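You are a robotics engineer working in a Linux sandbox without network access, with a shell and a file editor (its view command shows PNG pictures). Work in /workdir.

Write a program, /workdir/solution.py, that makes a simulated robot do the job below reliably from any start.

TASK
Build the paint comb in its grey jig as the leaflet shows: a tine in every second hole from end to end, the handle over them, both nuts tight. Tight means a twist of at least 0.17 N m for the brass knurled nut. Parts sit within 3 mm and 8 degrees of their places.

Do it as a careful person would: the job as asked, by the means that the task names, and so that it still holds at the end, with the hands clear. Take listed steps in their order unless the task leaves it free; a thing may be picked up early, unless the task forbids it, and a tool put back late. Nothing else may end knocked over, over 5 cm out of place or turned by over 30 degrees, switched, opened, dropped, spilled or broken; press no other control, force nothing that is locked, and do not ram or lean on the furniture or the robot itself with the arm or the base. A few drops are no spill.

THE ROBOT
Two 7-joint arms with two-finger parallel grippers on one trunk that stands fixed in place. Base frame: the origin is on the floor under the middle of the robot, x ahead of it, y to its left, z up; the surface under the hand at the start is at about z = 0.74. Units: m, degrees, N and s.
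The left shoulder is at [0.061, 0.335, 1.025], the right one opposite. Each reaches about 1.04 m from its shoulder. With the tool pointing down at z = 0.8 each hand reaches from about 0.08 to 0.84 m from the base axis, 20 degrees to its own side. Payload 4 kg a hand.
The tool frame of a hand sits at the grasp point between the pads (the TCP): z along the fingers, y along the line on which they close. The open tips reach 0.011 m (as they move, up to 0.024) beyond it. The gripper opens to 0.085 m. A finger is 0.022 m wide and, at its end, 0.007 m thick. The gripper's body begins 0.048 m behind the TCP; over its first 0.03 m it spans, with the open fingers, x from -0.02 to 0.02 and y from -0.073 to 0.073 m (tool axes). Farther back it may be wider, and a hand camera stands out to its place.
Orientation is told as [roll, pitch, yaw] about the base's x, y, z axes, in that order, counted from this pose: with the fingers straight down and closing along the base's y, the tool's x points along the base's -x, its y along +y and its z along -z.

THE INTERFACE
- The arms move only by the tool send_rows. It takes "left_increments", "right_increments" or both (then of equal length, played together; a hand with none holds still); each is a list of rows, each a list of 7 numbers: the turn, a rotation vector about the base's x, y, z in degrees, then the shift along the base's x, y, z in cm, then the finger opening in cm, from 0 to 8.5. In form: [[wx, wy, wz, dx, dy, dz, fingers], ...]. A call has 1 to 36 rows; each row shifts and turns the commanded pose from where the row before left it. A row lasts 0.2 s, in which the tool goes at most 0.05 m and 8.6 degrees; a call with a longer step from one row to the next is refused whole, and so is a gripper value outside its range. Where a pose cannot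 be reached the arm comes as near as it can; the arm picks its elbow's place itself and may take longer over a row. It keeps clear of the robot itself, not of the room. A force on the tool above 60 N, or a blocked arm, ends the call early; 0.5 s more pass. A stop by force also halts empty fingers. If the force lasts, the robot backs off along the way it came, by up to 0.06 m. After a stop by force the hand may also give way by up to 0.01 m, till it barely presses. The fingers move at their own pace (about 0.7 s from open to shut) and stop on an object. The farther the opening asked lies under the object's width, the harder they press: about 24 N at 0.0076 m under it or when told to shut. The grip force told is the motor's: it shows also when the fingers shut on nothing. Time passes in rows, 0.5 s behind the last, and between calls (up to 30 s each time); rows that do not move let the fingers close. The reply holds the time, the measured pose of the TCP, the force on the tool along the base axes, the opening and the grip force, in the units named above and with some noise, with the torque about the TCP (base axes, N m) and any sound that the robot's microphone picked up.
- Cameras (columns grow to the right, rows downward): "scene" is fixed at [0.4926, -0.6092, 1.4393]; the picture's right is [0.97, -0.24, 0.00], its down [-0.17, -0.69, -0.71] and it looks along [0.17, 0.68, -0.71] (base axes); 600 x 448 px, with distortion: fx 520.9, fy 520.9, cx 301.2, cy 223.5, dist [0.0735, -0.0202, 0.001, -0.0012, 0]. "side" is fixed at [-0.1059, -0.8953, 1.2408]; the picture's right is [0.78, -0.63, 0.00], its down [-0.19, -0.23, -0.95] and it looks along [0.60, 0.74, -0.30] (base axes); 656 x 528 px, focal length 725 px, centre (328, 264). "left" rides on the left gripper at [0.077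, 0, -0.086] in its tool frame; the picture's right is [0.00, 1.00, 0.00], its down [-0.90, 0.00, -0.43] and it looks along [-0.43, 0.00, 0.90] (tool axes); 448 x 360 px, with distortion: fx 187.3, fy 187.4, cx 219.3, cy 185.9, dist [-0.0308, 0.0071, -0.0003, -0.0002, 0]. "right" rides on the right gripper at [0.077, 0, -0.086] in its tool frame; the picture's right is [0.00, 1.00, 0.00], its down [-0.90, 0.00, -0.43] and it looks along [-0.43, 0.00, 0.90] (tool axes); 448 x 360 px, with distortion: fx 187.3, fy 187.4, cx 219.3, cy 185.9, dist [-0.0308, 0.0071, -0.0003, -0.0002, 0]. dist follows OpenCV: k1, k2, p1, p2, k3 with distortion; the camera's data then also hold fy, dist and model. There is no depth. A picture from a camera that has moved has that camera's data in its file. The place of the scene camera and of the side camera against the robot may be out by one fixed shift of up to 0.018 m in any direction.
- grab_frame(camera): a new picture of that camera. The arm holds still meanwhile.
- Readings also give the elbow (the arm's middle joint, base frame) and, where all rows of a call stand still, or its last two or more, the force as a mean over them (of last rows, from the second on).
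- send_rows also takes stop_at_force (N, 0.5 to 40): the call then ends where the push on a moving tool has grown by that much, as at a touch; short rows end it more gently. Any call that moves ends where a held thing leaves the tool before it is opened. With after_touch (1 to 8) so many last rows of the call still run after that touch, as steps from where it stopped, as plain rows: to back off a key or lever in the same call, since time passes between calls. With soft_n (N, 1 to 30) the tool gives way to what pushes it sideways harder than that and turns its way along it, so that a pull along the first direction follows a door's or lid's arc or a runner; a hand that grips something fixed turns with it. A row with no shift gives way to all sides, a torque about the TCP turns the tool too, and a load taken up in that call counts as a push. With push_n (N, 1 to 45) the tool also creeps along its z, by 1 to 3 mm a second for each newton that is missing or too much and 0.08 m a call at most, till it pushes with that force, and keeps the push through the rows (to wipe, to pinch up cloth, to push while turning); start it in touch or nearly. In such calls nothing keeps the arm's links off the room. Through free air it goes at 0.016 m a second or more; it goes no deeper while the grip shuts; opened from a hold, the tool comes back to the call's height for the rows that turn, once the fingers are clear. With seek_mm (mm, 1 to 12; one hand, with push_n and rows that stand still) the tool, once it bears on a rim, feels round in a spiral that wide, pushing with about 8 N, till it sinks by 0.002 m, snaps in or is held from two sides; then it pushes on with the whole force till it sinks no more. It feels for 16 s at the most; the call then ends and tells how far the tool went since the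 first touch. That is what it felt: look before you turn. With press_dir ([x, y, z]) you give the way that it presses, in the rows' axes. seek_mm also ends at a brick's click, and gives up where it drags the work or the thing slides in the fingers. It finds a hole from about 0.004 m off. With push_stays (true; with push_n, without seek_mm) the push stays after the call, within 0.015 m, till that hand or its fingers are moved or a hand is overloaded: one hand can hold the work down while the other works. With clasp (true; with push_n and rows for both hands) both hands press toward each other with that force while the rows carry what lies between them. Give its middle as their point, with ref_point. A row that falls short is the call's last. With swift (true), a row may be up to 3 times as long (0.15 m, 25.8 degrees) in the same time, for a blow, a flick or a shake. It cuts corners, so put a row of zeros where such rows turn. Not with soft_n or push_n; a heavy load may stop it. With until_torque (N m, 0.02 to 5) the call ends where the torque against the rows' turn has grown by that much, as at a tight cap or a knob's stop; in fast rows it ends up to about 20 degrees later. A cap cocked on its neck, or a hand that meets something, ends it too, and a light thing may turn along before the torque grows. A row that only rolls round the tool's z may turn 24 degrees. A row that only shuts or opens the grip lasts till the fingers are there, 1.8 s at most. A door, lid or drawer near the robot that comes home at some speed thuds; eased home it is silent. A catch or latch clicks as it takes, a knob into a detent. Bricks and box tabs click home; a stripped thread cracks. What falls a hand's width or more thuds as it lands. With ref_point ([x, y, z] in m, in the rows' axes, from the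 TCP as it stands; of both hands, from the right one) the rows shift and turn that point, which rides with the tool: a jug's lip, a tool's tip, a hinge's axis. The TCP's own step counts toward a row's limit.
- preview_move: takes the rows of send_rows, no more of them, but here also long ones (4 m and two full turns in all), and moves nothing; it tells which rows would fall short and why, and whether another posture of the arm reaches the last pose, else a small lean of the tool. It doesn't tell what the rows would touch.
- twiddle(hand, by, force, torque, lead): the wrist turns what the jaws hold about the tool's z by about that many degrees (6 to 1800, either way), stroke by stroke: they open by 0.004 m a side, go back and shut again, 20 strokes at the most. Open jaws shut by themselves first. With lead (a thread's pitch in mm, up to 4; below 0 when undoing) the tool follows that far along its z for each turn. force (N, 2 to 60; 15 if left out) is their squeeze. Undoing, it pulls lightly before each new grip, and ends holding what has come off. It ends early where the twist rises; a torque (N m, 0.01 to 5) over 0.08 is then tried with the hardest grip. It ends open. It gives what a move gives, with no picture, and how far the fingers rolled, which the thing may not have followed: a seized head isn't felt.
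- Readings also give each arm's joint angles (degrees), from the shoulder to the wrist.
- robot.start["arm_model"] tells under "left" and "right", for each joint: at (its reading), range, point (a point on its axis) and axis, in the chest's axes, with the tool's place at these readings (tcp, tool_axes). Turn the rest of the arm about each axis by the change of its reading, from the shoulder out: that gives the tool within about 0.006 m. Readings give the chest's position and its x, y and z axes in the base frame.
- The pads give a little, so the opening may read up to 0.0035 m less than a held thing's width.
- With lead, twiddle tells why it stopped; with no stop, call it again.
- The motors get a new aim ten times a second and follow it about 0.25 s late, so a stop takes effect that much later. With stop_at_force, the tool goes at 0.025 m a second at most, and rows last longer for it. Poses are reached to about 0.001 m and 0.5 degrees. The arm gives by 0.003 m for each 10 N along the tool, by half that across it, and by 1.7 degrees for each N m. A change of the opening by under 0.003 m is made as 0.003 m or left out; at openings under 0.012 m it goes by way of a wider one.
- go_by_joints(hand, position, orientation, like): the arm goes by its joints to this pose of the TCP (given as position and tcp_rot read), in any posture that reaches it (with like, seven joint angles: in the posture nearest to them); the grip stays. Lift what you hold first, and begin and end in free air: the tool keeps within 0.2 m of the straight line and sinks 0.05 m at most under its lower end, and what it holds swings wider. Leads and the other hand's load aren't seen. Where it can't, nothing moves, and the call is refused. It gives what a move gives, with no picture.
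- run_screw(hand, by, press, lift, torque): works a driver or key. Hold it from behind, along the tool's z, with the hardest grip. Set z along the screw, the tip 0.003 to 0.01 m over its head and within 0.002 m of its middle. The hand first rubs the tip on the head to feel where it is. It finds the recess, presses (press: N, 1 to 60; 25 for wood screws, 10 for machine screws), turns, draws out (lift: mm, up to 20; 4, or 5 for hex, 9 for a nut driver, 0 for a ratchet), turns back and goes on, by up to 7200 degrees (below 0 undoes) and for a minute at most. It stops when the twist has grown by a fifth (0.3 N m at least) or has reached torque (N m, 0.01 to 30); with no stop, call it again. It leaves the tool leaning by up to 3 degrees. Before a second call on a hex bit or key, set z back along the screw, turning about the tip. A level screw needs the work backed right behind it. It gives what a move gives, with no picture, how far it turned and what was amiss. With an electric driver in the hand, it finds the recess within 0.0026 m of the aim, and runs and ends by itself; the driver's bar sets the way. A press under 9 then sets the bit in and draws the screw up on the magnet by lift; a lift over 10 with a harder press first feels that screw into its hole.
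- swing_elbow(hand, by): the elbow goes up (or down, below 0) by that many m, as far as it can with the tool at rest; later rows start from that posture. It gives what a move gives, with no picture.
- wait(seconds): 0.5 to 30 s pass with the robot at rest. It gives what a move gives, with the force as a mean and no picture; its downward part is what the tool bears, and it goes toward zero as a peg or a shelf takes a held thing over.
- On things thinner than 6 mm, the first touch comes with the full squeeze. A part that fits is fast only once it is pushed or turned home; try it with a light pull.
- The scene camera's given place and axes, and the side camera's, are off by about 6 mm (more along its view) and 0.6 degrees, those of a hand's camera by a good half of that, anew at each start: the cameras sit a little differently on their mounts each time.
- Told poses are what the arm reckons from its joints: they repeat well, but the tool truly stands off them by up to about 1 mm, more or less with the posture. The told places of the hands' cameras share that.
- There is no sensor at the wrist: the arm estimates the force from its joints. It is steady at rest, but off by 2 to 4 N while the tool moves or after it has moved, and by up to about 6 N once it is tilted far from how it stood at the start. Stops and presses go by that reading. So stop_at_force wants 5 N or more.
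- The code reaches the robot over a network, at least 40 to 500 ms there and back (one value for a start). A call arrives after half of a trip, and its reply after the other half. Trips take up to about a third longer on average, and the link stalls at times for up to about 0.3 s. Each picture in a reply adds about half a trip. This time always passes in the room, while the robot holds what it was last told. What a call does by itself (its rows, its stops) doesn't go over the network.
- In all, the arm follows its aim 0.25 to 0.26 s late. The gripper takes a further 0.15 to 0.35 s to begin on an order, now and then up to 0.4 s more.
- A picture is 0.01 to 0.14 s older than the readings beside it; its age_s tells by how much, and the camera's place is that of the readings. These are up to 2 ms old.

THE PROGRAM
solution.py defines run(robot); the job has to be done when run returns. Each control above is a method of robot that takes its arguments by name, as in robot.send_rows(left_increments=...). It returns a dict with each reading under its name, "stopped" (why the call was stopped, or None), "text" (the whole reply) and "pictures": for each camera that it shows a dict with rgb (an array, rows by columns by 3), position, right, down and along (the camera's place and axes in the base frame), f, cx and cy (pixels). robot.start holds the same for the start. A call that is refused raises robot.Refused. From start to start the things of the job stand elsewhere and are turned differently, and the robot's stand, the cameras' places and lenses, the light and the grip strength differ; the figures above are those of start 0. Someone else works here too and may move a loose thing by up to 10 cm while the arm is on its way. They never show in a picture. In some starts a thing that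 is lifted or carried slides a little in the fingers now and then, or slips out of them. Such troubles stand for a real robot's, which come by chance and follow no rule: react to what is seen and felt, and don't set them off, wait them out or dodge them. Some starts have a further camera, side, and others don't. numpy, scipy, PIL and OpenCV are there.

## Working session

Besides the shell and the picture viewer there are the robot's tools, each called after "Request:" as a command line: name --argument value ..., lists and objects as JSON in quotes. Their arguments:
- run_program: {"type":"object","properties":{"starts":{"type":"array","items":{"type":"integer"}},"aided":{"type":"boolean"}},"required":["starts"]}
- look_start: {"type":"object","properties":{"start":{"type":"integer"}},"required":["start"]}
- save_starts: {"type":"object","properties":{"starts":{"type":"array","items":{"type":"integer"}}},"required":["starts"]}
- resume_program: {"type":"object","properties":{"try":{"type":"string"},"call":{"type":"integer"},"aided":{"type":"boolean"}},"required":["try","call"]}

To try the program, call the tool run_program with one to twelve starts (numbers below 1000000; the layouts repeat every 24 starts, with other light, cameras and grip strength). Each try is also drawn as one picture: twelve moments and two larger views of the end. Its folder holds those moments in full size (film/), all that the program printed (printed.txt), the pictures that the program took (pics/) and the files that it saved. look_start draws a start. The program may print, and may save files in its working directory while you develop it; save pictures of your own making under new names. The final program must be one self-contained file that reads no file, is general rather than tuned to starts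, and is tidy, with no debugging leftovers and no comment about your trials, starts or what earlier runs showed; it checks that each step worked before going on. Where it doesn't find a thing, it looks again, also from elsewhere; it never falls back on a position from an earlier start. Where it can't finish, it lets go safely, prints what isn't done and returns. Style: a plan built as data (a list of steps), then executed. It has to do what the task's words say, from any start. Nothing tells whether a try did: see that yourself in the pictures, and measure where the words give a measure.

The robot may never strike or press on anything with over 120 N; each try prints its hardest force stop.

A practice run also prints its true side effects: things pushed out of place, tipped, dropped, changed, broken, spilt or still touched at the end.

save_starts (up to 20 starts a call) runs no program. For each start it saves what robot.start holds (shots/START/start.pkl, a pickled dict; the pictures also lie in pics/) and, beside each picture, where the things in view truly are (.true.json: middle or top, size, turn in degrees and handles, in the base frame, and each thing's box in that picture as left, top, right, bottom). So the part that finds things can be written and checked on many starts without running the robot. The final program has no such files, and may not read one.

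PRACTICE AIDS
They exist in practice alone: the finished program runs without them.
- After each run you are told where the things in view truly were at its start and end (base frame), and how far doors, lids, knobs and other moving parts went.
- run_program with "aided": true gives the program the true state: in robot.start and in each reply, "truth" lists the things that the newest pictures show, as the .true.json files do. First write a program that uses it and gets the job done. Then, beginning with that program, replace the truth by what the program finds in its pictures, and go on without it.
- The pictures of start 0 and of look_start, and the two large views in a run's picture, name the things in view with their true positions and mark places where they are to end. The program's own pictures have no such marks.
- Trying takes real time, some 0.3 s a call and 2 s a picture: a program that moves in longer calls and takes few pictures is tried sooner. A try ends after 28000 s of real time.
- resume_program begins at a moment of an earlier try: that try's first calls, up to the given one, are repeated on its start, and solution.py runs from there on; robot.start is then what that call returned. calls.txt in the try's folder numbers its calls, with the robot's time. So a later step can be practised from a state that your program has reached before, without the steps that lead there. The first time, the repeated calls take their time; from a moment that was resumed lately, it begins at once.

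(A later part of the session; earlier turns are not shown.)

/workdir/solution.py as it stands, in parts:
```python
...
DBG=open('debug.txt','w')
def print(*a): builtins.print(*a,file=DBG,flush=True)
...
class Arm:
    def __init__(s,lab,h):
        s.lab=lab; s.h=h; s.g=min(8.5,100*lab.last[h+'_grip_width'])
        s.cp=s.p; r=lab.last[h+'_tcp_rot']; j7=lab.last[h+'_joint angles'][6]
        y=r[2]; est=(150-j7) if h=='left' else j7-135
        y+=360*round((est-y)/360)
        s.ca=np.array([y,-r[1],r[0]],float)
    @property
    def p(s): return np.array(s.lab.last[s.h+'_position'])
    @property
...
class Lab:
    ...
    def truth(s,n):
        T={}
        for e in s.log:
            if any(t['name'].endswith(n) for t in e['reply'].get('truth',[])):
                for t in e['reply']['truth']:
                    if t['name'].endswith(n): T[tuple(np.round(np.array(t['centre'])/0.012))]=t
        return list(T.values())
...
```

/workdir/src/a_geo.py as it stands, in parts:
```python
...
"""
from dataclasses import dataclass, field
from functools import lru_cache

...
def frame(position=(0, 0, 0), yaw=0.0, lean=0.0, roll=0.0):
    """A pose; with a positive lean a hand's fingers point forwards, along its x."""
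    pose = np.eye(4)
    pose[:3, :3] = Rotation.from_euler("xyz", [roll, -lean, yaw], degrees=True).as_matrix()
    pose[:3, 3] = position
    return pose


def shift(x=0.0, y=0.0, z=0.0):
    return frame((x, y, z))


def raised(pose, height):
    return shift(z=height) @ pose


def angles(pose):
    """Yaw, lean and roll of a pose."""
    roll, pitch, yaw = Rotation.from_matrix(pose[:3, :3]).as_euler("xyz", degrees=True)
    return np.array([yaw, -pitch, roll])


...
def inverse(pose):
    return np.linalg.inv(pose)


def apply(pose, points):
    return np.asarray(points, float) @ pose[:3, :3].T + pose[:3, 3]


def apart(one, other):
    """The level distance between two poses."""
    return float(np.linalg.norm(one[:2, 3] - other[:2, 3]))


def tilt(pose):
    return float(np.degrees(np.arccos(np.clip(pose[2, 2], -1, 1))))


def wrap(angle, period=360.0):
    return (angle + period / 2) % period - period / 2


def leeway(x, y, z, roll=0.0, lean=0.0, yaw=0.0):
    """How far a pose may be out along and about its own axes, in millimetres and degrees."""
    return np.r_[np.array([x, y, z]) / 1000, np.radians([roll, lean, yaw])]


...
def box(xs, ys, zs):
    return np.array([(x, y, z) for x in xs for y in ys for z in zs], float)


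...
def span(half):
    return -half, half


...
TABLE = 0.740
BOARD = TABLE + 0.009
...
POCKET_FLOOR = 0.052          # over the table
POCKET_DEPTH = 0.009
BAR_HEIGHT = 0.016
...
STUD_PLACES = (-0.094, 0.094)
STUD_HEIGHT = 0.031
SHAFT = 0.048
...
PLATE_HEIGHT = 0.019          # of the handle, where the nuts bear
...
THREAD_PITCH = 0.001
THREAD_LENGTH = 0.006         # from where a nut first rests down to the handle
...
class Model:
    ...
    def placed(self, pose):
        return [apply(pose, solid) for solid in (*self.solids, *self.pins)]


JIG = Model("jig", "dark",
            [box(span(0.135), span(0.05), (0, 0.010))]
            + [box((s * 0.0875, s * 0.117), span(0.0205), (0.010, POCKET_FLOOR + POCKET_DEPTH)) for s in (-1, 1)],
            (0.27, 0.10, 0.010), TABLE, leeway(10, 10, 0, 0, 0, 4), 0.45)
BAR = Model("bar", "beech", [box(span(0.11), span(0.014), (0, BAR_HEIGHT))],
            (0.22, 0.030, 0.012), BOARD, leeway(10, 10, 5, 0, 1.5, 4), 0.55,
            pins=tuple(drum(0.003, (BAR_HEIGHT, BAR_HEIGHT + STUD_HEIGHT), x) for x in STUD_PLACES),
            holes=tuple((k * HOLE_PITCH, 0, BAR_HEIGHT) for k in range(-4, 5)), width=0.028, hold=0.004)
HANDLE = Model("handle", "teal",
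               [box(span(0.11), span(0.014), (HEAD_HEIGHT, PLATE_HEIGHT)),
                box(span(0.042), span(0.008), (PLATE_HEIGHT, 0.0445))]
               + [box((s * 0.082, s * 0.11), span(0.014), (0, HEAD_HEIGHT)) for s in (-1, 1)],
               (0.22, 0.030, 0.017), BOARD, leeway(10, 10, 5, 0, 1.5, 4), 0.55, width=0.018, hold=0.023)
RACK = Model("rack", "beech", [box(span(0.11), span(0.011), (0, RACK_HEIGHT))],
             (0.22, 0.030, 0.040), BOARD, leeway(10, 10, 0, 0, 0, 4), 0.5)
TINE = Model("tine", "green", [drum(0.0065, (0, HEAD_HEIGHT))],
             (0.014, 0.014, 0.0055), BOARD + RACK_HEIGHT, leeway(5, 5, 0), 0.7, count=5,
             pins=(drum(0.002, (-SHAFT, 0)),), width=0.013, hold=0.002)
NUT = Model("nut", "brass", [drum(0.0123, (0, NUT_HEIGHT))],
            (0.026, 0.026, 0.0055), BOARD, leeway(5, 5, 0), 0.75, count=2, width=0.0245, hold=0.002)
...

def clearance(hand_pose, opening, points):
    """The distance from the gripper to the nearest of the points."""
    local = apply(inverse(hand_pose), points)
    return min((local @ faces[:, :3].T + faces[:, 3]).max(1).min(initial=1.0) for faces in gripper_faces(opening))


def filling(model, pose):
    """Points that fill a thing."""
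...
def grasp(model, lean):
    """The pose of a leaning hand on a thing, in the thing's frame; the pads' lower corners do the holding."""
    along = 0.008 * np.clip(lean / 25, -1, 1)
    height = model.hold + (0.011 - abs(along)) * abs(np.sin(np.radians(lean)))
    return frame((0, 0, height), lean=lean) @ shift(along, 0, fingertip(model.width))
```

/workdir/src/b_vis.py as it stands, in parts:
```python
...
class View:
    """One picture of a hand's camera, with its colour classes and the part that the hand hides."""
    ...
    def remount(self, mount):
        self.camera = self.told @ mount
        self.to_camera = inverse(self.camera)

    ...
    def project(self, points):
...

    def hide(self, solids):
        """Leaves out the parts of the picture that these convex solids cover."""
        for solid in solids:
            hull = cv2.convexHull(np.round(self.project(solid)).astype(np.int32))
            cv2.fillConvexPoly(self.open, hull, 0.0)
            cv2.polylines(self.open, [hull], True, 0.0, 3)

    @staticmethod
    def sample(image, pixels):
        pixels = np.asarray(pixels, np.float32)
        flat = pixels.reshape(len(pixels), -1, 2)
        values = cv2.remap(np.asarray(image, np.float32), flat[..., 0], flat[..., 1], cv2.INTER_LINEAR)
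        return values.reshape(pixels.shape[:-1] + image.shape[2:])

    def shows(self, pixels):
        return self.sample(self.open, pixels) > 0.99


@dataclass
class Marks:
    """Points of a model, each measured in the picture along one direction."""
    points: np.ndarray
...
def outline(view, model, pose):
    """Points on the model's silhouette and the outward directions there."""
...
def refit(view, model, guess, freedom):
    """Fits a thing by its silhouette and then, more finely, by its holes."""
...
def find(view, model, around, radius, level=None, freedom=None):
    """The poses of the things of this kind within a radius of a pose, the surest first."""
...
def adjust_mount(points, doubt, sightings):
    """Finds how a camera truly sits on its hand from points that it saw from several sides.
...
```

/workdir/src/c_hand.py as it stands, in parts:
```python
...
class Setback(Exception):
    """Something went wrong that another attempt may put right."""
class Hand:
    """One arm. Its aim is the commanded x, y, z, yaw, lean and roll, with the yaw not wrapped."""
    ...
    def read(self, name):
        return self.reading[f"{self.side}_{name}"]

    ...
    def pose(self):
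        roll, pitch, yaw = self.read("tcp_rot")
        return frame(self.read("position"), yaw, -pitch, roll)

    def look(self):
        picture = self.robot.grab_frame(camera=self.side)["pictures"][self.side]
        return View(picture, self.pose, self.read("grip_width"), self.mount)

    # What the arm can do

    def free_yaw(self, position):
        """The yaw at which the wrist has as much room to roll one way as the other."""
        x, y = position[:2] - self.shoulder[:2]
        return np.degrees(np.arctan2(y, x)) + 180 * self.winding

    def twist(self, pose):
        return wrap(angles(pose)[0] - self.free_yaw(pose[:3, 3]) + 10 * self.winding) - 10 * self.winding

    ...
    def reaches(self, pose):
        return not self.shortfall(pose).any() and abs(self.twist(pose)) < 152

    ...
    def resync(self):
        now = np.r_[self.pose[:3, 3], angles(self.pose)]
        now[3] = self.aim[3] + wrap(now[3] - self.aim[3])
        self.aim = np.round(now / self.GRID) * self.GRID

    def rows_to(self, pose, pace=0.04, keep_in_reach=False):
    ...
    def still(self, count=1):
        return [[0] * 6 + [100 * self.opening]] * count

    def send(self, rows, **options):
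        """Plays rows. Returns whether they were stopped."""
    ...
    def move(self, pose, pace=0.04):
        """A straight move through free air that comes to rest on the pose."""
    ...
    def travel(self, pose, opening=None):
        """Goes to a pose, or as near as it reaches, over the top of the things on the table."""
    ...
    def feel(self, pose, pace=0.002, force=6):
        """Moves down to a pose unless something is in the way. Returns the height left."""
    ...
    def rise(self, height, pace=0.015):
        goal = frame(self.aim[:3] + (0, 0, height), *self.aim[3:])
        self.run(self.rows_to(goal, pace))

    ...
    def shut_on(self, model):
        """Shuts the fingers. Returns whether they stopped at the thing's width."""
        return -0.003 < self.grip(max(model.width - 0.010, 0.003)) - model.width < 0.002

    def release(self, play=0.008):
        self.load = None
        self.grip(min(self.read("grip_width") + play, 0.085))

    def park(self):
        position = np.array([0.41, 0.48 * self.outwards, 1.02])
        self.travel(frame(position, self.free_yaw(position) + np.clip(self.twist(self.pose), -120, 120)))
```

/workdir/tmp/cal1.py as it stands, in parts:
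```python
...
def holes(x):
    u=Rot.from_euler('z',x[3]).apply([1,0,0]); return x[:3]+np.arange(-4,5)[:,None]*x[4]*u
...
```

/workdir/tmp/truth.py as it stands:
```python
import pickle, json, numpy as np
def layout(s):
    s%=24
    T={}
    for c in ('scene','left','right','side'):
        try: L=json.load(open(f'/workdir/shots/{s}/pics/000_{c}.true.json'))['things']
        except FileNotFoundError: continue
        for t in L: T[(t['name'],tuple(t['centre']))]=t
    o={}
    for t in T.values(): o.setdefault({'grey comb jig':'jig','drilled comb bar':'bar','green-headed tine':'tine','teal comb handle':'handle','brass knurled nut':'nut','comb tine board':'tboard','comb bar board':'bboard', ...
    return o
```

```bash
cd /workdir; python - <<'E'
s=open('src/c_hand.py').read()
s=s.replace('''    # What the arm can do
''','''    def examine(self):
        """Measures how the load sits in the fingers. Returns the view, with the load left out."""
        view = self.look()
        if self.load:
            freedom = leeway(4, 0.7, 0) if self.load.is_round else leeway(5, 0.7, 3, 0, 4, 0.7)
            pose, score = refit(view, self.load, self.pose @ self.held, freedom)
            trace("held", self.load.name, brief(inverse(self.pose @ self.held) @ pose), round(score, 2), "abs", brief(inverse(self.pose) @ pose)) #DBG
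            view.items.append((self.load, pose, "%.2f" % score)) #DBG
            if score > 0.35:
                self.held = inverse(self.pose) @ pose
            view.hide(self.load.placed(self.pose @ self.held))
        return view

    # What the arm can do
''').replace('''    def park(self):''','''    def lookouts(self):
        """Poses from which the camera overlooks the table."""
        for x, y in ((0.59, 0.36), (0.56, 0.10), (0.56, 0.62), (0.42, 0.25)) if self.side == "left" else \\
                ((0.58, -0.15), (0.54, 0.08), (0.58, -0.36), (0.42, -0.10)):
            position = np.array([x, y, 1.05])
            yield frame(position, self.free_yaw(position) - 155 * self.winding)

    def park(self):''')
open('src/c_hand.py','w').write(s)
E
cat > src/d_job.py <<'E'
# ------------------------------------------------------------------ the job

PLAY = 0.014                  # how much wider than a thing the fingers come down on it
LEANS = range(0, -46, -5)
JIG_SEAT = shift(z=-POCKET_FLOOR)
ENTRY = {BAR: POCKET_DEPTH, TINE: SHAFT, HANDLE: STUD_HEIGHT,        # how far a part sinks after meeting the rim
         NUT: STUD_HEIGHT - PLATE_HEIGHT - THREAD_LENGTH}
TIGHT = 0.21                  # N m


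def aligned(pose, like):
    """The same lie of a thing that looks alike from both ends, with the heading nearer to another pose's."""
    return pose if pose[:3, 0] @ like[:3, 0] >= 0 else pose @ frame(yaw=180)


def agrees(one, other, distance, turn):
    return apart(one, other) < distance and abs(wrap(angles(one)[0] - angles(other)[0])) < turn


def probes(step_x, step_y, count):
    """Offsets on a grid, the nearest first; those along x count as nearer."""
    grid = [(i, j) for i in range(-5, 6) for j in range(-3, 4)]
    return [shift(i * step_x, j * step_y) for i, j in sorted(grid, key=lambda k: k[0] ** 2 + 3 * k[1] ** 2)[:count]]


class Job:
    """Knows where the things are. The work is the bar's seat in the jig; all other seats are counted from it."""

    def __init__(self, robot):
        self.robot = robot
        self.hands = {side: Hand(robot, side) for side in ("left", "right")}
        self.hand = None          # the hand that is out over the table
        self.loose = {model: [] for model in (BAR, HANDLE, RACK, TINE, NUT)}
        self.work = None
        self.fitted = []          # models and their seats

    def use(self, hand):
        """Takes the other hand out of the way."""
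        if hand is not self.hand:
            next(other for other in self.hands.values() if other is not hand).park()
            self.hand = hand
        return hand

    # Finding things

    def search(self, what, sees):
        """Looks from above, and then from one place after another, till sees(view, around) holds."""
        hand = self.hand
        ways = [(hand, pose) for pose in hand.lookouts()]
        if hand.aim[2] < 0.99:
            ways.insert(0, (hand, frame((*hand.aim[:2], 1.02), hand.aim[3])))
        if not hand.load:
            ways += [(other, pose) for other in self.hands.values() if other is not hand for pose in other.lookouts()]
        for hand, pose in ways:
            self.use(hand).travel(pose)
            if sees(hand.examine(), hand.pose):
                return
        raise Setback(f"the {what} was not found")

    def note(self, view, model, around, radius=0.3, level=None):
        """Brings what is known of the loose things of one kind up to date. Returns those seen."""
        view = view.without([solid for other, seat in self.fitted if other.tint == model.tint
                             for solid in other.placed(self.work @ seat)])
        seen = find(view, model, around, radius, level)
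        elsewhere = [pose for pose in self.loose[model]
                     if (apart(pose, around) > radius or not view.sees(pose))
                     and all(apart(pose, other) > 0.02 for other in seen)]
        self.loose[model] = (seen + elsewhere)[:model.count]
        return seen

    def follow(self, view, model, thing):
        """The loose thing that is now nearest to where this one was, or None."""
        self.loose[model] = [pose for pose in self.loose[model] if pose is not thing]
        seen = self.note(view, model, thing, 0.13, thing[2, 3])
        nearest = min(seen, key=lambda pose: apart(pose, thing), default=None)
        if nearest is not None:
            nearest[:] = aligned(nearest, thing)
        return nearest

    def next_loose(self, model):
        if not self.loose[model]:
            self.search(model.name, lambda view, around: self.note(view, model, around))
        return min(self.loose[model], key=lambda pose: apart(pose, frame(self.hands["left"].shoulder)))

    def follow_work(self, view, around=None, radius=0.13, by_jig=False):
        """Finds the work by its topmost long part. Returns whether it was seen."""
        parts = [(JIG, JIG_SEAT)] + self.fitted
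        model, seat = parts[0] if by_jig else [part for part in parts if not part[0].is_round][-1]
        if self.work is not None:
            view = view.without([solid for other, place in parts if other is not model and place[2, 3] > seat[2, 3]
                                 for solid in other.placed(self.work @ place)[:len(other.solids)]])
        level = TABLE + POCKET_FLOOR + seat[2, 3]
        seen = find(view, model, self.work if around is None else around, radius, level, JIG.freedom)
        if seen:
            outwards = frame(yaw=np.degrees(np.arctan2(*(seen[0][:2, 3] - self.hands["left"].shoulder[:2])[::-1])))
            self.work = aligned(seen[0], outwards if self.work is None else self.work) @ inverse(seat)
        return bool(seen)

    def visit_work(self, hand, viewpoint, by_jig=False):
        """Brings the hand to a viewpoint, which depends on the work, till the work is seen to stand still."""
        for _ in range(4):
            before = self.work
            self.use(hand).travel(viewpoint())
            view = hand.examine()
            if not self.follow_work(view, by_jig=by_jig):
                self.search("jig", lambda view, around: self.follow_work(view, around, 0.3, by_jig))
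            elif agrees(self.work, before, 0.012, 5):
                return view
        raise Setback("the jig was not seen to stand still")

    # Planning

    def obstacles(self, model, pose):
        """Points of the things that the gripper could meet while it is at this one."""
        things = [(JIG, self.work @ JIG_SEAT)] + [(other, self.work @ seat) for other, seat in self.fitted]
        things += [(other, place) for other, places in self.loose.items() for place in places]
        points = np.vstack([filling(other, place) for other, place in things
                            if other is not model or apart(place, pose) > 0.005])
        near = np.linalg.norm(points[:, :2] - pose[:2, 3], axis=1) < 0.16
        return points[near & (points[:, 2] > pose[2, 3] + model.hold - 0.001)]

    def stance(self, hand, model, pose, grip, rise, points):
        """The cost of the best way to be at a thing with this grip, and the turn of the thing's frame for it."""
        best = np.inf, None
        for turn in range(0, 360, 15 if model.is_round else 180):
            hold = pose @ frame(yaw=turn) @ grip
            if hand.reaches(hold) and hand.reaches(raised(hold, rise)):
                room = 1000 * clearance(hold, model.width + PLAY, points)
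                cost = (hand.twist(hold) / 50) ** 2 + 0.25 * max(10 - room, 0) ** 2
                if room > 1 and cost < best[0]:
                    best = cost, frame(yaw=turn)
        return best

    def plan(self, model, thing, goal):
        """The cost, the hand and its pose on the thing for the best way to carry it to a goal."""
        best = np.inf, None, None
        here, there = self.obstacles(model, thing), self.obstacles(model, goal)
        for lean in LEANS:
            for hand in self.hands.values():
                grip, cost = grasp(model, lean), abs(lean) + 3 * (hand is not self.hand)
                if cost < best[0]:
                    taking, turn = self.stance(hand, model, thing, grip, max(ENTRY[model] + 0.008, 0.035), here)
                    cost += taking + self.stance(hand, model, goal, grip, ENTRY[model] + 0.010, there)[0]
                    if cost < best[0]:
                        best = cost, hand, turn @ grip
        return best

    # Handling

    def pick(self, model, goal):
        """Takes up a loose thing with a hand that can also bring it to the goal."""
        for _ in range(5):
            thing = self.next_loose(model)
            cost, hand, grip = self.plan(model, thing, goal)
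            trace("plan", model.name, brief(thing), round(cost, 1), hand and hand.side, hand and brief(thing @ grip)) #DBG
            if hand is None:
                self.loose[model] = []
                raise Setback(f"the {model.name} is out of reach")
            self.use(hand).travel(raised(thing @ grip, max(0.045, 0.87 - (thing @ grip)[2, 3])), model.width + PLAY)
            view = hand.look()
            seen = self.follow(view, model, thing)
            if seen is not None and agrees(seen, thing, 0.015, 8):
                if self.take(hand, model, seen, grip):
                    return hand
            elif model is NUT:
                self.note(view, RACK, thing)
        raise Setback(f"the {model.name} could not be picked up")

    def take(self, hand, model, thing, grip):
        """Comes down on a thing, grips and lifts it. Returns whether that worked."""
        hand.move(hand.nearest(raised(thing @ grip, 0.045)))
        if model is NUT:          # it may lie on a board or on the table, so the fingertips feel for what is under it
            hand.feel(raised(thing @ grip, 0.006), 0.005)
            bottom = raised(thing @ grip, TABLE - 0.005 - thing[2, 3])
            thing[2, 3] = bottom[2, 3] + hand.feel(bottom) + model.hold - grip[2, 3]
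            hand.move(thing @ grip)
        else:
            hand.feel(thing @ grip, 0.004)
        seen, score = refit(hand.look(), model, thing, model.freedom * (1, 1, 0, 0, 0, 1))
        off = inverse(hand.pose) @ seen @ grip
        trace("at", model.name, brief(seen), round(score, 2), "off", brief(off)) #DBG
        there = score > 0.4 and np.all(abs(off[:3, 3]) < (0.007, 0.004, 0.004))
        if there and np.any(abs(off[:2, 3]) > (0.0015, 0.001)):
            hand.move(seen @ grip)
        if not (there and hand.shut_on(model)):
            hand.release(PLAY)
            hand.rise(0.05)
            return False
        self.loose[model] = [pose for pose in self.loose[model] if pose is not thing]
        hand.load, hand.held = model, inverse(hand.pose) @ seen @ frame(yaw=angles(grip)[0])
        hand.held[1, 3] = 0
        hand.examine() #DBG
        hand.rise(max(ENTRY[model] + 0.008, 0.035), 0.01)
        return True

    def put_down(self, hand):
        """Lays the load on a free part of the table in front of the robot."""
        model = hand.load
        spots = [frame((0.41, y, TABLE), 90) for y in (0.05, -0.07, 0.17, 0.29)]
        points = np.vstack([filling(other, pose) for other, poses in self.loose.items() for pose in poses]
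                           + [filling(JIG, self.work @ JIG_SEAT)])
        spot = max(spots, key=lambda pose: min(np.linalg.norm(points - pose[:3, 3], axis=1).min(), 0.1))
        turn = self.stance(hand, model, spot, inverse(hand.held), 0.03, points[:0])[1]
        goal = spot @ turn @ inverse(hand.held)
        hand.travel(raised(goal, 0.07))
        hand.feel(raised(goal, 0.012), 0.005)
        hand.feel(raised(goal, -0.005))
        self.loose[model].append(frame((hand.pose @ hand.held)[:3, 3], 0 if model.is_round else 90))
        hand.rise(0.001)
        hand.release(PLAY)
        hand.rise(0.05)

    def insert(self, hand, seat):
        """Lowers the load into its seat and lets go of it there."""
        model, entry = hand.load, ENTRY[hand.load]

        def seated(offset=np.eye(4)):
            return self.work @ seat @ turn @ offset @ inverse(hand.held)

        def viewpoint():
            nonlocal turn
            goal = self.work @ seat
            turn = self.stance(hand, model, goal, inverse(hand.held), entry + 0.010, self.obstacles(model, goal))[1]
            if turn is None:
                self.put_down(hand)
                raise Setback(f"the {model.name} needs another grip")
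            aside = {BAR: shift(0.06, 0, 0.05), TINE: shift(z=0.036), NUT: shift(z=0.04),
                     HANDLE: shift(0.04, -0.06 * np.sign((goal @ turn)[0, 1]), 0.025)}[model]
            return raised(seated(aside), entry)

        turn = None
        for attempt, offset in enumerate(probes(0.0014, 0.0012, {TINE: 33, NUT: 3}.get(model, 9))):
            if attempt == 0 or model is not TINE:
                self.visit_work(hand, viewpoint)
            if attempt == 0 or model is not TINE:
                hand.move(hand.nearest(raised(seated(offset), entry + 0.02)))
                hand.move(raised(seated(offset), entry + 0.008))
                hand.examine()
            hand.move(raised(seated(offset), entry + (0.008 if attempt == 0 else 0.004)))
            trace("aim", model.name, attempt, "off", brief(inverse(self.work @ seat @ turn) @ hand.pose @ hand.held)) #DBG
            left = self.sink(hand, seated(offset), entry)
            trace("sunk", model.name, round(left * 1000, 1)) #DBG
            if left < -0.003:
                hand.rise(entry + 0.03)
                raise Setback(f"the {model.name} met nothing at its seat")
            if left < (0.012 if model is TINE else 0.0025):
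                hand.resync()
                hand.rise(0.001)
                hand.release()
                hand.rise(0.03)
                return
            if model is TINE and abs(left - entry) < 0.008:
                hand.held = hand.held @ shift(z=entry - left)
            hand.rise(max(entry - left, 0) + 0.004, 0.005)
        raise Setback(f"the {model.name} did not go into its seat")

    def sink(self, hand, goal, entry):
        """Lowers the load as far as it goes. Returns the height by which it stays above its seat."""
        if hand.load is NUT:
            if hand.feel(raised(goal, entry - 0.003)) > 0.0015:
                hand.send(hand.still(4), push_n=8, seek_mm=3, press_dir=[0, 0, -1])
                hand.resync()
                goal = frame((*hand.pose[:2, 3], goal[2, 3]), *angles(goal))
                if hand.pose[2, 3] > goal[2, 3] + entry - 0.002:
                    return hand.pose[2, 3] - goal[2, 3]
        elif hand.feel(raised(goal, entry - 0.005), 0.0015) > 0.002:
            return hand.pose[2, 3] - goal[2, 3]
        if entry > 0.02:
            hand.feel(raised(goal, 0.004), 0.004, force=8)
        return hand.feel(raised(goal, -0.005), force=8) - 0.005

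    def sits(self, hand, model, seat):
        """Whether a picture shows a part in its seat; one that is near its seat is noted as loose."""
        def viewpoint():
            place = (self.work @ seat)[:3, 3]
            return frame((*place[:2], 0.90 if model.is_round else 0.93), hand.aim[3], hand.aim[4]) \
                @ shift(0 if model.is_round else 0.04)

        view = self.visit_work(hand, viewpoint, by_jig=not model.is_round)
        pose, score = refit(view, model, self.work @ seat, model.freedom)
        off = inverse(self.work @ seat) @ pose
        trace("sits", model.name, brief(off), round(score, 2)) #DBG
        view.items.append((model, pose, "%.2f" % score)) #DBG
        if score < model.least_score:
            return False
        if np.all(abs(off[:3, 3]) < 0.004) and tilt(off) < 1.5:
            return True
        self.loose[model] = ([pose] + self.loose[model])[:model.count]
        return False

    # The steps

    def find_parts(self, side, models):
        hand = self.use(self.hands[side])
        hand.travel(next(hand.lookouts()), 0.085)
        view = hand.look()
        for model in models:
            self.note(view, model, hand.pose)

    def find_jig(self):
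        self.search("jig", lambda view, around: self.follow_work(view, around, 0.36))

    def calibrate(self, side, models):
        """Finds how a camera sits on its hand, by looking at things of these kinds from four sides."""
        hand = self.hands[side]
        model = next((model for model in models if self.loose[model]), models[0])
        self.next_loose(model)
        things, sightings = None, []
        marks = [(0, 0, model.plan[2])] if model.is_round else [(x, 0, BAR_HEIGHT) for x in (-0.07, 0, 0.07)]
        for twist, ahead, height, lean in ((-125, 0, 0.90, 20), (-45, 0.07, 0.93, -20), (35, 0, 0.89, 0),
                                           (110, 0.05, 0.94, 0)):
            if not self.loose[model]:
                raise Setback(f"the {model.name} went out of sight")
            middle = np.mean([pose[:3, 3] for pose in self.loose[model]], axis=0)
            place = frame((*middle[:2], height), hand.free_yaw(middle) + twist * hand.winding)
            self.use(hand).travel(place @ frame((ahead, 0, 0), lean=lean), 0.085)
            view = hand.look()
            seen = self.note(view, model, place, 0.2)
            things = things or seen
            for pose in seen:
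                k = int(np.argmin([apart(pose, thing) for thing in things]))
                pixels = view.project(apply(aligned(pose, things[k]), marks))
                if apart(pose, things[k]) < 0.022:
                    sightings += [(view, k * len(marks) + j, pixel) for j, pixel in enumerate(pixels)]
        if len({view for view, _, _ in sightings}) < 4:
            raise Setback(f"the {model.name} was not seen in one place from all sides")
        points = np.vstack([apply(thing, marks) for thing in things])
        mount, miss = adjust_mount(points, 0.0005 if model is TINE else 0.01, sightings)
        trace("mount", side, brief(mount), round(miss, 2), len(sightings)) #DBG
        if miss > 0.7:
            raise Setback(f"the {model.name} moved between the pictures")
        hand.mount = mount
        view.remount(mount)
        for model in models:
            self.note(view, model, place, 0.25)

    def note_rack(self):
        heads = np.array([pose[:3, 3] for pose in self.loose[TINE]])
        if len(heads) == TINE.count:
            along = np.linalg.svd(heads - heads.mean(0))[2][0]
            self.loose[RACK] = [frame((*heads.mean(0)[:2], BOARD), np.degrees(np.arctan2(along[1], along[0])))]

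    def fit_part(self, model, seat):
        hand = self.hand
        if hand.load is not model:
            goal = self.work @ seat
            if model is NUT and self.plan(model, self.next_loose(model), goal)[0] > 25:
                self.put_down(self.pick(model, frame((0.41, 0.05, TABLE))))
            hand = self.pick(model, goal)
        self.insert(hand, seat)
        if not self.sits(hand, model, seat):
            raise Setback(f"the {model.name} is not in its seat")
        self.fitted.append((model, seat))

    def tighten(self, seat):
        """Runs a nut down its stud, stroke by stroke, till it stands a twist."""
        def on_nut(yaw):
            return frame(axis, yaw) @ grasp(NUT, lean)

        def arc(first, last, drop):
            count = int(np.ceil(abs(last - first) / (8 if lean else 20)))
            return sum((hand.rows_to(raised(on_nut(first + (last - first) * k / count), -drop * k / count))
                        for k in range(1, count + 1)), [])

        def viewpoint():
            nonlocal axis, middle
            axis = (self.work @ seat)[:3, 3]
            middle = hand.free_yaw(axis)
            return raised(on_nut(middle + sweep / 2), 0.05)

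        axis, middle = (self.work @ seat)[:3, 3], 0
        for lean, sweep, hand in [(lean, sweep, hand) for lean, sweep in ((0, 280), (-8, 120), (-12, 120), (-16, 120),
                                                                           (-20, 120), (-25, 100), (-30, 80))
                                  for hand in sorted(self.hands.values(), key=lambda hand: hand is not self.hand)]:
            if all(hand.reaches(on_nut(hand.free_yaw(axis) + k * sweep / 2)) for k in (-1, 0, 1)):
                break
        else:
            raise Setback("the nut is out of reach")
        trace("screw", hand.side, lean, sweep) #DBG
        hand.opening = NUT.width + PLAY
        self.visit_work(hand, viewpoint)
        viewpoint()
        if hand.feel(on_nut(middle + sweep / 2), 0.004) > 0.003:
            hand.rise(0.05)
            raise Setback("the fingers did not come down round the nut")
        needed, turned = 360 * THREAD_LENGTH / THREAD_PITCH, 0
        while turned < needed + 1500:
            height = THREAD_LENGTH * max(1 - turned / needed, 0)
            seen, score = refit(hand.look(), NUT, frame(axis + (0, 0, height)), leeway(3, 3, 0))
            trace("nut", turned, brief(inverse(frame(axis)) @ seen), round(score, 2)) #DBG
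            if score > 0.4:
                axis = axis + 0.6 * np.r_[seen[:2, 3] - axis[:2], 0]
            hand.move(on_nut(middle + sweep / 2))
            if not hand.shut_on(NUT):
                hand.release()
                hand.rise(0.05)
                raise Setback("the nut is not on its stud")
            rows = arc(middle + sweep / 2, middle - sweep / 2, 0.001)
            turned += sweep
            hand.opening = NUT.width + 0.009
            checking = turned > needed + 100
            hand.run(rows + hand.still() + arc(middle - sweep / 2, middle + (15 if checking else sweep / 2), 0))
            if checking:
                hand.reading = self.robot.twiddle(hand=hand.side, by=30, force=30, torque=TIGHT, lead=1)
                trace_call(hand, 0, {}) #DBG
                hand.resync()
                if "twist" in (hand.reading["stopped"] or ""):
                    break
                hand.run(hand.rows_to(on_nut(hand.aim[3])) + arc(hand.aim[3], middle + sweep / 2, 0))
        else:
            hand.rise(0.05)
            raise Setback("the nut does not get tight")
        hand.rise(0.03)
        if not self.sits(hand, NUT, seat):
            raise Setback("the nut is tight, but not down on the handle")

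    def withdraw(self):
        for hand in self.hands.values():
            if hand.load:
                self.put_down(hand)
            hand.park()


def nut_seat(place, height=0.0):
    return shift(place, 0, BAR_HEIGHT + PLATE_HEIGHT + height)


PLAN = [
    ("look over the tines and nuts", Job.find_parts, "right", (TINE, NUT)),
    ("check the right camera", Job.calibrate, "right", (TINE, NUT)),
    ("note how the rack stands", Job.note_rack),
    ("look over the bar and handle", Job.find_parts, "left", (BAR, HANDLE)),
    ("find the jig", Job.find_jig),
    ("check the left camera", Job.calibrate, "left", (BAR, HANDLE)),
    ("lay the bar in the jig", Job.fit_part, BAR, shift()),
    *[(f"drop a tine into hole {hole}", Job.fit_part, TINE, shift(*BAR.holes[hole - 1])) for hole in (1, 3, 5, 7, 9)],
    ("set the handle over the tines", Job.fit_part, HANDLE, shift(z=BAR_HEIGHT)),
    ("set the first nut on its stud", Job.fit_part, NUT, nut_seat(STUD_PLACES[0], THREAD_LENGTH)),
    ("tighten the first nut", Job.tighten, nut_seat(STUD_PLACES[0])),
    ("set the second nut on its stud", Job.fit_part, NUT, nut_seat(STUD_PLACES[1], THREAD_LENGTH)),
    ("tighten the second nut", Job.tighten, nut_seat(STUD_PLACES[1])),
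]
ATTEMPTS = 5


def perform(job, name, action, *arguments):
    """Does one step, with further attempts after a setback. Returns whether it is done."""
    for _ in range(ATTEMPTS):
        try:
            action(job, *arguments)
            return True
        except (Setback, job.robot.Refused) as trouble:
            print(f"{name}: {trouble}")
            trace("SETBACK", name, trouble) #DBG
            for hand in job.hands.values():
                hand.resync()
    return False


def run(robot):
    job = Job(robot)
    for number, step in enumerate(PLAN):
        if not checkpoint(job, number, step[0]): continue #DBG
        if not perform(job, *step):
            print("Not done:", "; ".join(name for name, *_ in PLAN[number:]))
            break
    else:
        print("The comb is built.")
    perform(job, "take the hands away", Job.withdraw)
E
python - <<'E'
s=open('/workdir/src/b_vis.py').read()
s=s.replace('''    @staticmethod
    def sample(''','''    def without(self, solids):
        view = copy.copy(self)
        view.open = self.open.copy()
        view.hide(solids)
        return view

    @staticmethod
    def sample(''').replace('''        return self.sample(self.open, pixels) > 0.99
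''','''        return self.sample(self.open, pixels) > 0.99

    def sees(self, pose):
        """Whether a place and what is close round it lie in the picture."""
        return self.shows(self.project(apply(pose, box(span(0.015), span(0.015), (0.005,))))).all()
''')
open('/workdir/src/b_vis.py','w').write(s)
s=open('/workdir/src/a_geo.py').read()
s=s.replace('from dataclasses import dataclass, field\n','import copy\nfrom dataclasses import dataclass\n')
open('/workdir/src/a_geo.py','w').write(s)
E
cat > dev/dbg.py <<'E'


# ---- development wrapper
import pickle, base64, traceback, time as _time
_DBG=open('debug.txt','w'); _LOG=[]; _CK={}; _S={'t':0,'calls':0,'step':''}
_MODELS={m.name:m for m in globals().values() if isinstance(m,Model)}
def brief(T): return '(%.1f %.1f %.1f|%.1f %.1f %.1f)'%(*(T[:3,3]*1e3),*angles(T))
def trace(*a): print('%6.1f #%d'%(_S['t'],_S['calls']),*[str(x).replace("'",'').replace('np.float64','') for x in a],file=_DBG,flush=True)
def trace_call(h,n,o):
    r=h.reading; extra=[l[:150] for l in r['text'].split('\n') if not l.startswith(('left','right','chest','t:'))]
    now=np.r_[h.pose[:3,3],angles(h.pose)]; e=now-h.aim; e[3]=wrap(e[3]); e[:3]*=1e3
    trace('  ',h.side[0],n,brief(h.pose),'e[%s]'%' '.join('%.1f'%x for x in e),'F',r.get(h.side+'_mean force',h.read('ft_force')),'Tz',h.read('torque')[2],'w',h.read('grip_width'),h.read('grasp_force'),'j7',h.read('joint angles')[6],o.get('stop_at_force',''),extra or '')
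def remember_view(picture,hand_pose,opening,mount):
    p=dict(picture); p['rgb']=cv2.imencode('.png',np.ascontiguousarray(p['rgb']))[1]
    items=[]; _LOG.append(dict(t=_S['t'],call=_S['calls'],step=_S['step'],picture=p,hand_pose=hand_pose,opening=opening,mount=mount,items=items,truth=_S.get('truth')))
    trace('   view',len(_LOG)-1); return items
class _Pk(pickle.Pickler):
    def persistent_id(s,o): return ('m',o.name) if isinstance(o,Model) else None
class _Un(pickle.Unpickler):
    def persistent_load(s,p): return _MODELS[p[1]]
def _state(job):
    import io; f=io.BytesIO()
    _Pk(f).dump(dict(job={k:v for k,v in vars(job).items() if k not in('robot','hands','hand')},hand=job.hand and job.hand.side,hands={s:{k:v for k,v in vars(h).items() if k not in('robot','reading')}|{'reading':{k:v for k,v in h.reading.items() if k not in('pictures','truth')}} for s,h in job.hands.items()}))
    return f.getvalue()
def checkpoint(job,number,name):
    if RESUME and number<RESUME[0]: return False
    if number>=STOP_AT: return False
    if RESUME and number==RESUME[0]:
        import io; st=_Un(io.BytesIO(base64.b64decode(RESUME[2]))).load(); vars(job).update(st['job']); job.hand=job.hands.get(st['hand']); _S['calls']=RESUME[1]
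        for s,h in job.hands.items(): vars(h).update(st['hands'][s])
    _S['step']=name; _CK[number]=(number,_S['calls'],base64.b64encode(_state(job)).decode()); trace('STEP',number,name)
    return True
class _Robot:
    def __init__(s,r): s._r=r; s.start=r.start; s.Refused=r.Refused
    def __getattr__(s,k):
        def call(**kw):
            _S['calls']+=1; r=getattr(s._r,k)(**kw); _S['t']=r.get('t',_S['t']); _S['truth']=r.get('truth'); return r
        return call
_run=run
def run(robot):
    try: _run(_Robot(robot))
    except Exception: trace(traceback.format_exc()); raise
    finally:
        for e in _LOG: e['items']=[(m.name,*r) for m,*r in e['items']]
        pickle.dump(_LOG,open('log.pkl','wb')); pickle.dump(_CK,open('ckpt.pkl','wb'))
E
cat > build.py <<'E'
"""build.py final | dev [stop=N] [resume=RUN:STEP]"""
import sys,pickle,glob
src=''.join(open(f).read() for f in sorted(glob.glob('/workdir/src/[a-z]_*.py')))
opt=dict(a.split('=') for a in sys.argv[2:])
if sys.argv[1]=='final':
    out=''.join(l for l in src.splitlines(True) if '#DBG' not in l)
else:
    res=None
    if 'resume' in opt:
        r,k=opt['resume'].split(':'); res=pickle.load(open(f'/workdir/runs/{r}/ckpt.pkl','rb'))[int(k)]; print('resume at call',res[1])
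    out=src+open('/workdir/dev/dbg.py').read()+f"RESUME={res!r}\nSTOP_AT={opt.get('stop',99)}\n"+(open(opt['extra']).read() if 'extra' in opt else '')
open('/workdir/solution.py','w').write(out); compile(out,'solution.py','exec'); print(len(out.splitlines()),'lines')
E
cat > tmp/vt.py <<'E'
import sys,glob,pickle,time
exec(''.join(open(f).read() for f in sorted(glob.glob('/workdir/src/[a-z]_*.py'))))
def trace(*a): pass
def brief(T): return '(%.1f %.1f %.1f|%.1f %.1f %.1f)'%(*(T[:3,3]*1e3),*angles(T))
def remember_view(*a): return []
MODELS={m.name:m for m in list(globals().values()) if isinstance(m,Model)}
np.set_printoptions(precision=2,suppress=True,linewidth=190)
def hpose(st,h): r=st[h+'_tcp_rot']; return frame(st[h+'_position'],r[2],-r[1],r[0])
def mkview(e,mount=None):
    if 'picture' in e:
        p=dict(e['picture']); p['rgb']=cv2.imdecode(p['rgb'],1); return View(p,e['hand_pose'],e['opening'],e['mount'] if mount is None else mount)
    h=e['cam']; return View(e['reply']['pictures'][h],hpose(e['last'],h),e['last'][h+'_grip_width'],np.eye(4) if mount is None else mount)
def load(r): return [e for e in pickle.load(open(f'/workdir/runs/{r}/log.pkl','rb')) if 'picture' in e or e['cam'] in('left','right')]
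def grid(ims,c):
    while len(ims)%c: ims=ims+[ims[0]*0]
    return np.vstack([np.hstack(ims[i:i+c]) for i in range(0,len(ims),c)])
def draw(v,items=(),s=1,mask=False,label=''):
    im=cv2.resize(np.clip(v.rgb[:,:,::-1],0,255).astype(np.uint8),None,fx=s,fy=s,interpolation=cv2.INTER_CUBIC).copy()
    if mask:
        o=cv2.resize(v.open,None,fx=s,fy=s,interpolation=cv2.INTER_NEAREST); im[cv2.morphologyEx(o,cv2.MORPH_GRADIENT,np.ones((2,2)))>0]=(255,0,255)
    for m,T,*t in items:
        m=MODELS.get(m,m); P,_=outline(v,m,T)
        for q in (v.project(apply(T,np.vstack([P,np.reshape(m.holes,(-1,3))])))+.5)*s-.5: cv2.circle(im,tuple(np.round(q).astype(int).tolist()),0,(0,0,255),-1)
        if t: cv2.putText(im,t[0],tuple((v.project(T[:3,3])*s+6).astype(int).tolist()),0,.4,(255,0,0),1)
    cv2.putText(im,label,(4,16),0,.55,(0,0,255),1)
    return im
def truths(e,n): return [t for t in e['reply'].get('truth',[]) if t['name'].endswith(n)]
E
cat > tmp/sv.py <<'E'
# sv.py cols scale run:views ...   (views: a,b,c or a-b)
exec(open('/workdir/tmp/vt.py').read())
ims=[]
for a in sys.argv[3:]:
    r,vs=a.split(':'); L=load(r); idx=[]
    for p in vs.split(','):
        idx+=list(range(int(p.split('-')[0]),int(p.split('-')[1])+1)) if '-' in p[1:] else [int(p)]
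    for i in idx:
        if i<len(L): e=L[i]; ims.append(draw(mkview(e),[it for it in e['items'] if float(it[2])>.3],float(sys.argv[2]),label=f"{r[-7:]} v{i} t{e['t']:.0f}"))
cv2.imwrite('/workdir/tmp/a.png',grid(ims,int(sys.argv[1])))
E
cat > tmp/plan.py <<'E'
exec(open('/workdir/tmp/vt.py').read()); exec(open('/workdir/tmp/truth.py').read())
class R: pass
for s in range(24):
    r=R(); r.start=pickle.load(open(f'/workdir/shots/{s}/start.pkl','rb')); job=Job(r); o=layout(s); t0=time.time()
    P=lambda t,z,y=1: frame((*t['centre'][:2],z),t['yaw']*y)
    j=P(o['jig'][0],TABLE); job.work=aligned(j,frame(yaw=np.degrees(np.arctan2(j[1,3]-.335,j[0,3]-.061))))@inverse(JIG_SEAT)
    job.loose={BAR:[P(o['bar'][0],BOARD)],HANDLE:[P(o['handle'][0],BOARD)],TINE:[P(t,.799,0) for t in o['tine']],NUT:[P(t,BOARD,0) for t in o['nut']],RACK:[]}; job.note_rack(); job.hand=job.hands['left']; out=[]
    for name,act,*a in PLAN:
        if act is Job.fit_part:
            m,seat=a; th=job.next_loose(m); c,h,g=job.plan(m,th,job.work@seat)
            out.append(m.name[0]+(':none' if h is None else '%s%d(%d)'%(h.side[0].upper(),-round(angles(g)[1]),c-abs(angles(g)[1]))))
            if m is NUT and c>25:
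                c,h,g=job.plan(m,th,frame((.41,.05,TABLE))); out[-1]+='>%s%d'%(h.side[0].upper(),-round(angles(g)[1])) if h else '>none'
            job.hand=h or job.hand; job.loose[m]=[p for p in job.loose[m] if p is not th]; job.fitted.append((m,seat))
    print(s,' '.join(out),'%.1fs'%(time.time()-t0))
E
python tmp/plan.py
```

```text
0 bL0(1) tL0(1) tR5(3) tR0(0) tR0(0) tR0(1) hL0(4) nR10(3) nR0(1) 0.3s
1 bL0(2) tL0(2) tL5(0) tL10(0) tL20(0) tR10(12) hL0(5) nL10(0) nL15(4) 0.3s
2 bL0(2) tL0(2) tL10(0) tL15(0) tR15(5) tR10(9) hL0(5) nL20(0) nR10(3) 0.3s
3 bL0(0) tL0(0) tR0(3) tR0(0) tR5(0) tR10(0) hL0(3) nL0(2) nR15(3) 0.2s
4 bL0(3) tL15(2) tL20(0) tL30(0) tR20(8) tR20(6) hL10(6) nL30(0)>R0 nR10(0) 0.4s
5 bL0(0) tL0(0) tL5(0) tR10(3) tR10(2) tR25(0) hL0(3) nR0(3) nL25(7)>R15 0.4s
6 bL0(1) tL0(1) tR0(3) tR5(0) tR10(0) tR15(0) hL0(4) nL0(0) nR20(3) 0.3s
7 bL0(1) tL10(2) tL20(0) tL25(0) tR20(8) tR20(6) hL10(5) nR30(3)>R0 nR10(1) 0.4s
8 bL0(2) tL0(0) tL0(0) tL10(0) tL20(0) tL25(0) hL0(1) nL5(0) nR35(3)>R0 0.3s
9 bL0(2) tL0(2) tL0(1) tL5(1) tL10(0) tL20(2) hL0(2) nL0(0) nL15(0) 0.2s
10 bL0(2) tL0(0) tL0(0) tL10(0) tL15(0) tL25(0) hL0(2) nR0(3) nR25(0)>R0 0.3s
11 bL0(1) tL5(2) tL15(0) tR15(3) tR10(0) tR10(1) hL0(4) nR25(5)>R0 nR5(1) 0.4s
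12 bL0(2) tL0(1) tL5(0) tR5(3) tR0(0) tR0(1) hL0(6) nL0(4) nR0(10) 0.2s
13 bL0(1) tL5(1) tR5(3) tR0(0) tR0(0) tR0(1) hL0(4) nR10(3) nR0(1) 0.2s
14 bL0(2) tL0(2) tL5(0) tL15(0) tL20(0) tR10(12) hL0(5) nL0(0) nR10(3) 0.3s
15 bL0(2) tL0(2) tL5(0) tL10(0) tL15(0) tR10(12) hL0(5) nL10(0) nR10(3) 0.3s
16 bL0(2) tL0(2) tL5(0) tL10(0) tR10(3) tR5(1) hL0(5) nL10(10) nR0(3) 0.3s
17 bL0(6) tL0(2) tL0(1) tL5(1) tL10(0) tL20(2) hL0(2) nL5(0) nR10(3) 0.2s
18 bL0(1) tL10(2) tL15(0) tR10(3) tR5(0) tR10(1) hL0(4) nR15(3) nR5(6) 0.3s
19 bL0(2) tL0(2) tL0(1) tL0(0) tL10(0) tR10(6) hL0(7) nL0(1) nL0(0) 0.2s
20 bL0(2) tL0(2) tL5(1) tL10(0) tL15(0) tL25(2) hL0(2) nL10(0) nR15(3) 0.3s
21 bL0(16) tL0(2) tL0(0) tL5(0) tL10(0) tR5(4) hL0(5) nL0(5) nR0(3) 0.2s
22 bL0(0) tL0(0) tL0(0) tL5(0) tL15(0) tL20(0) hL0(0) nL5(0) nL20(0) 0.2s
23 bL0(2) tL10(2) tL15(0) tL25(0) tL30(0) tR25(9) hL0(6) nL25(0)>R0 nR15(0) 0.4s
```

```bash
cd /workdir; python build.py dev stop=10
```

```text
1186 lines
```

Request:
run_program --starts '[1,0]' --aided true

```text
start 1: the program ran to its end; ended at 259 s after 163 calls; force stops 0; side effects: none; picture: runs/016_start1/film.png
truly, at the start (base frame, m): grey comb jig middle [0.678, 0.15, 0.77], turned -90.0 degrees; drilled comb bar middle [0.661, 0.422, 0.772], turned -13.0 degrees; green-headed tine middle [0.572, -0.101, 0.78], turned -89.0 degrees; green-headed tine middle [0.622, -0.1, 0.78], turned -89.0 degrees; green-headed tine middle [0.672, -0.098, 0.78], turned -89.0 degrees; green-headed tine middle [0.722, -0.097, 0.78], turned -89.0 degrees; green-headed tine middle [0.772, -0.096, 0.78], turned -89.0 degrees; teal comb handle middle [0.615, 0.569, 0.771], turned -176.0 degrees; brass knurled nut middle [0.616,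 -0.17, 0.754], turned -24.0 degrees; brass knurled nut middle [0.709, -0.06, 0.754], turned 59.0 degrees; comb tine board middle [0.673, -0.143, 0.769], turned -89.0 degrees
truly, at the end (base frame, m): grey comb jig middle [0.678, 0.15, 0.77], turned -90.0 degrees; drilled comb bar middle [0.411, 0.047, 0.763], turned -90.0 degrees; green-headed tine middle [0.572, -0.101, 0.78], turned -89.0 degrees; green-headed tine middle [0.622, -0.1, 0.78], turned -89.0 degrees; green-headed tine middle [0.672, -0.098, 0.78], turned -89.0 degrees; green-headed tine middle [0.722, -0.097, 0.78], turned -89.0 degrees; green-headed tine middle [0.772, -0.096, 0.78], turned -89.0 degrees; teal comb handle middle [0.615, 0.569, 0.771], turned -176.0 degrees; brass knurled nut middle [0.616, -0.17, 0.754], turned -24.0 degrees; brass knurled nut middle [0.709, -0.06, 0.754], turned 59.0 degrees; comb bar board middle [0.622, 0.475, 0.744], turned -78.0 degrees
lay the bar in the jig: the jig was not seen to stand still
lay the bar in the jig: the jig was not seen to stand still
lay the bar in the jig: the jig was not seen to stand still
lay the bar in the jig: the jig was not seen to stand still
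lay the bar in the jig: the jig was not seen to stand still
Not done: lay the bar in the jig; drop a tine into hole 1; drop a tine into hole 3; drop a tine into hole 5; drop a tine into hole 7; drop a tine into hole 9; set the handle over the tines; set the first nut on its stud; tighten the first nut; set the second nut on its stud; tighten the second nut

start 0: the program ran to its end; ended at 133 s after 91 calls; force stops 0; side effects: none; picture: runs/016_start0/film.png
truly, at the start (base frame, m): grey comb jig middle [0.628, 0.05, 0.77], turned -90.0 degrees; drilled comb bar middle [0.578, 0.228, 0.772], turned -173.0 degrees; green-headed tine middle [0.527, -0.183, 0.78], turned -94.0 degrees; green-headed tine middle [0.577, -0.187, 0.78], turned -94.0 degrees; green-headed tine middle [0.627, -0.191, 0.78], turned -94.0 degrees; green-headed tine middle [0.676, -0.195, 0.78], turned -94.0 degrees; green-headed tine middle [0.726, -0.199, 0.78], turned -94.0 degrees; teal comb handle middle [0.678, 0.375, 0.768], turned -156.0 degrees; brass knurled nut middle [0.57, -0.277, 0.754], turned -94.0 degrees; brass knurled nut middle [0.681, -0.244, 0.754], turned 54.0 degrees; comb tine board middle [0.623, -0.236, 0.769], turned -94.0 degrees; comb bar board middle [0.594, 0.316, 0.744], turned -88.0 degrees
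truly, at the end (base frame, m): grey comb jig middle [0.628, 0.05, 0.77], turned -90.0 degrees; drilled comb bar middle [0.622, 0.159, 0.825], turned 82.0 degrees; green-headed tine middle [0.527, -0.183, 0.78], turned -94.0 degrees; green-headed tine middle [0.577, -0.187, 0.78], turned -94.0 degrees; green-headed tine middle [0.627, -0.191, 0.78], turned -94.0 degrees; green-headed tine middle [0.676, -0.195, 0.78], turned -94.0 degrees; green-headed tine middle [0.726, -0.199, 0.78], turned -94.0 degrees; teal comb handle middle [0.678, 0.375, 0.768], turned -156.0 degrees; brass knurled nut middle [0.57, -0.277, 0.754], turned -94.0 degrees; brass knurled nut middle [0.681, -0.244, 0.754], turned 54.0 degrees; comb bar board middle [0.594, 0.316, 0.744], turned -88.0 degrees; comb tine board middle [0.623, -0.236, 0.769], turned -94.0 degrees
lay the bar in the jig: the jig was not seen to stand still
lay the bar in the jig: the bar slipped out of the fingers
lay the bar in the jig: the bar slipped out of the fingers
lay the bar in the jig: the bar is out of reach
lay the bar in the jig: the bar is out of reach
Not done: lay the bar in the jig; drop a tine into hole 1; drop a tine into hole 3; drop a tine into hole 5; drop a tine into hole 7; drop a tine into hole 9; set the handle over the tines; set the first nut on its stud; tighten the first nut; set the second nut on its stud; tighten the second nut
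```

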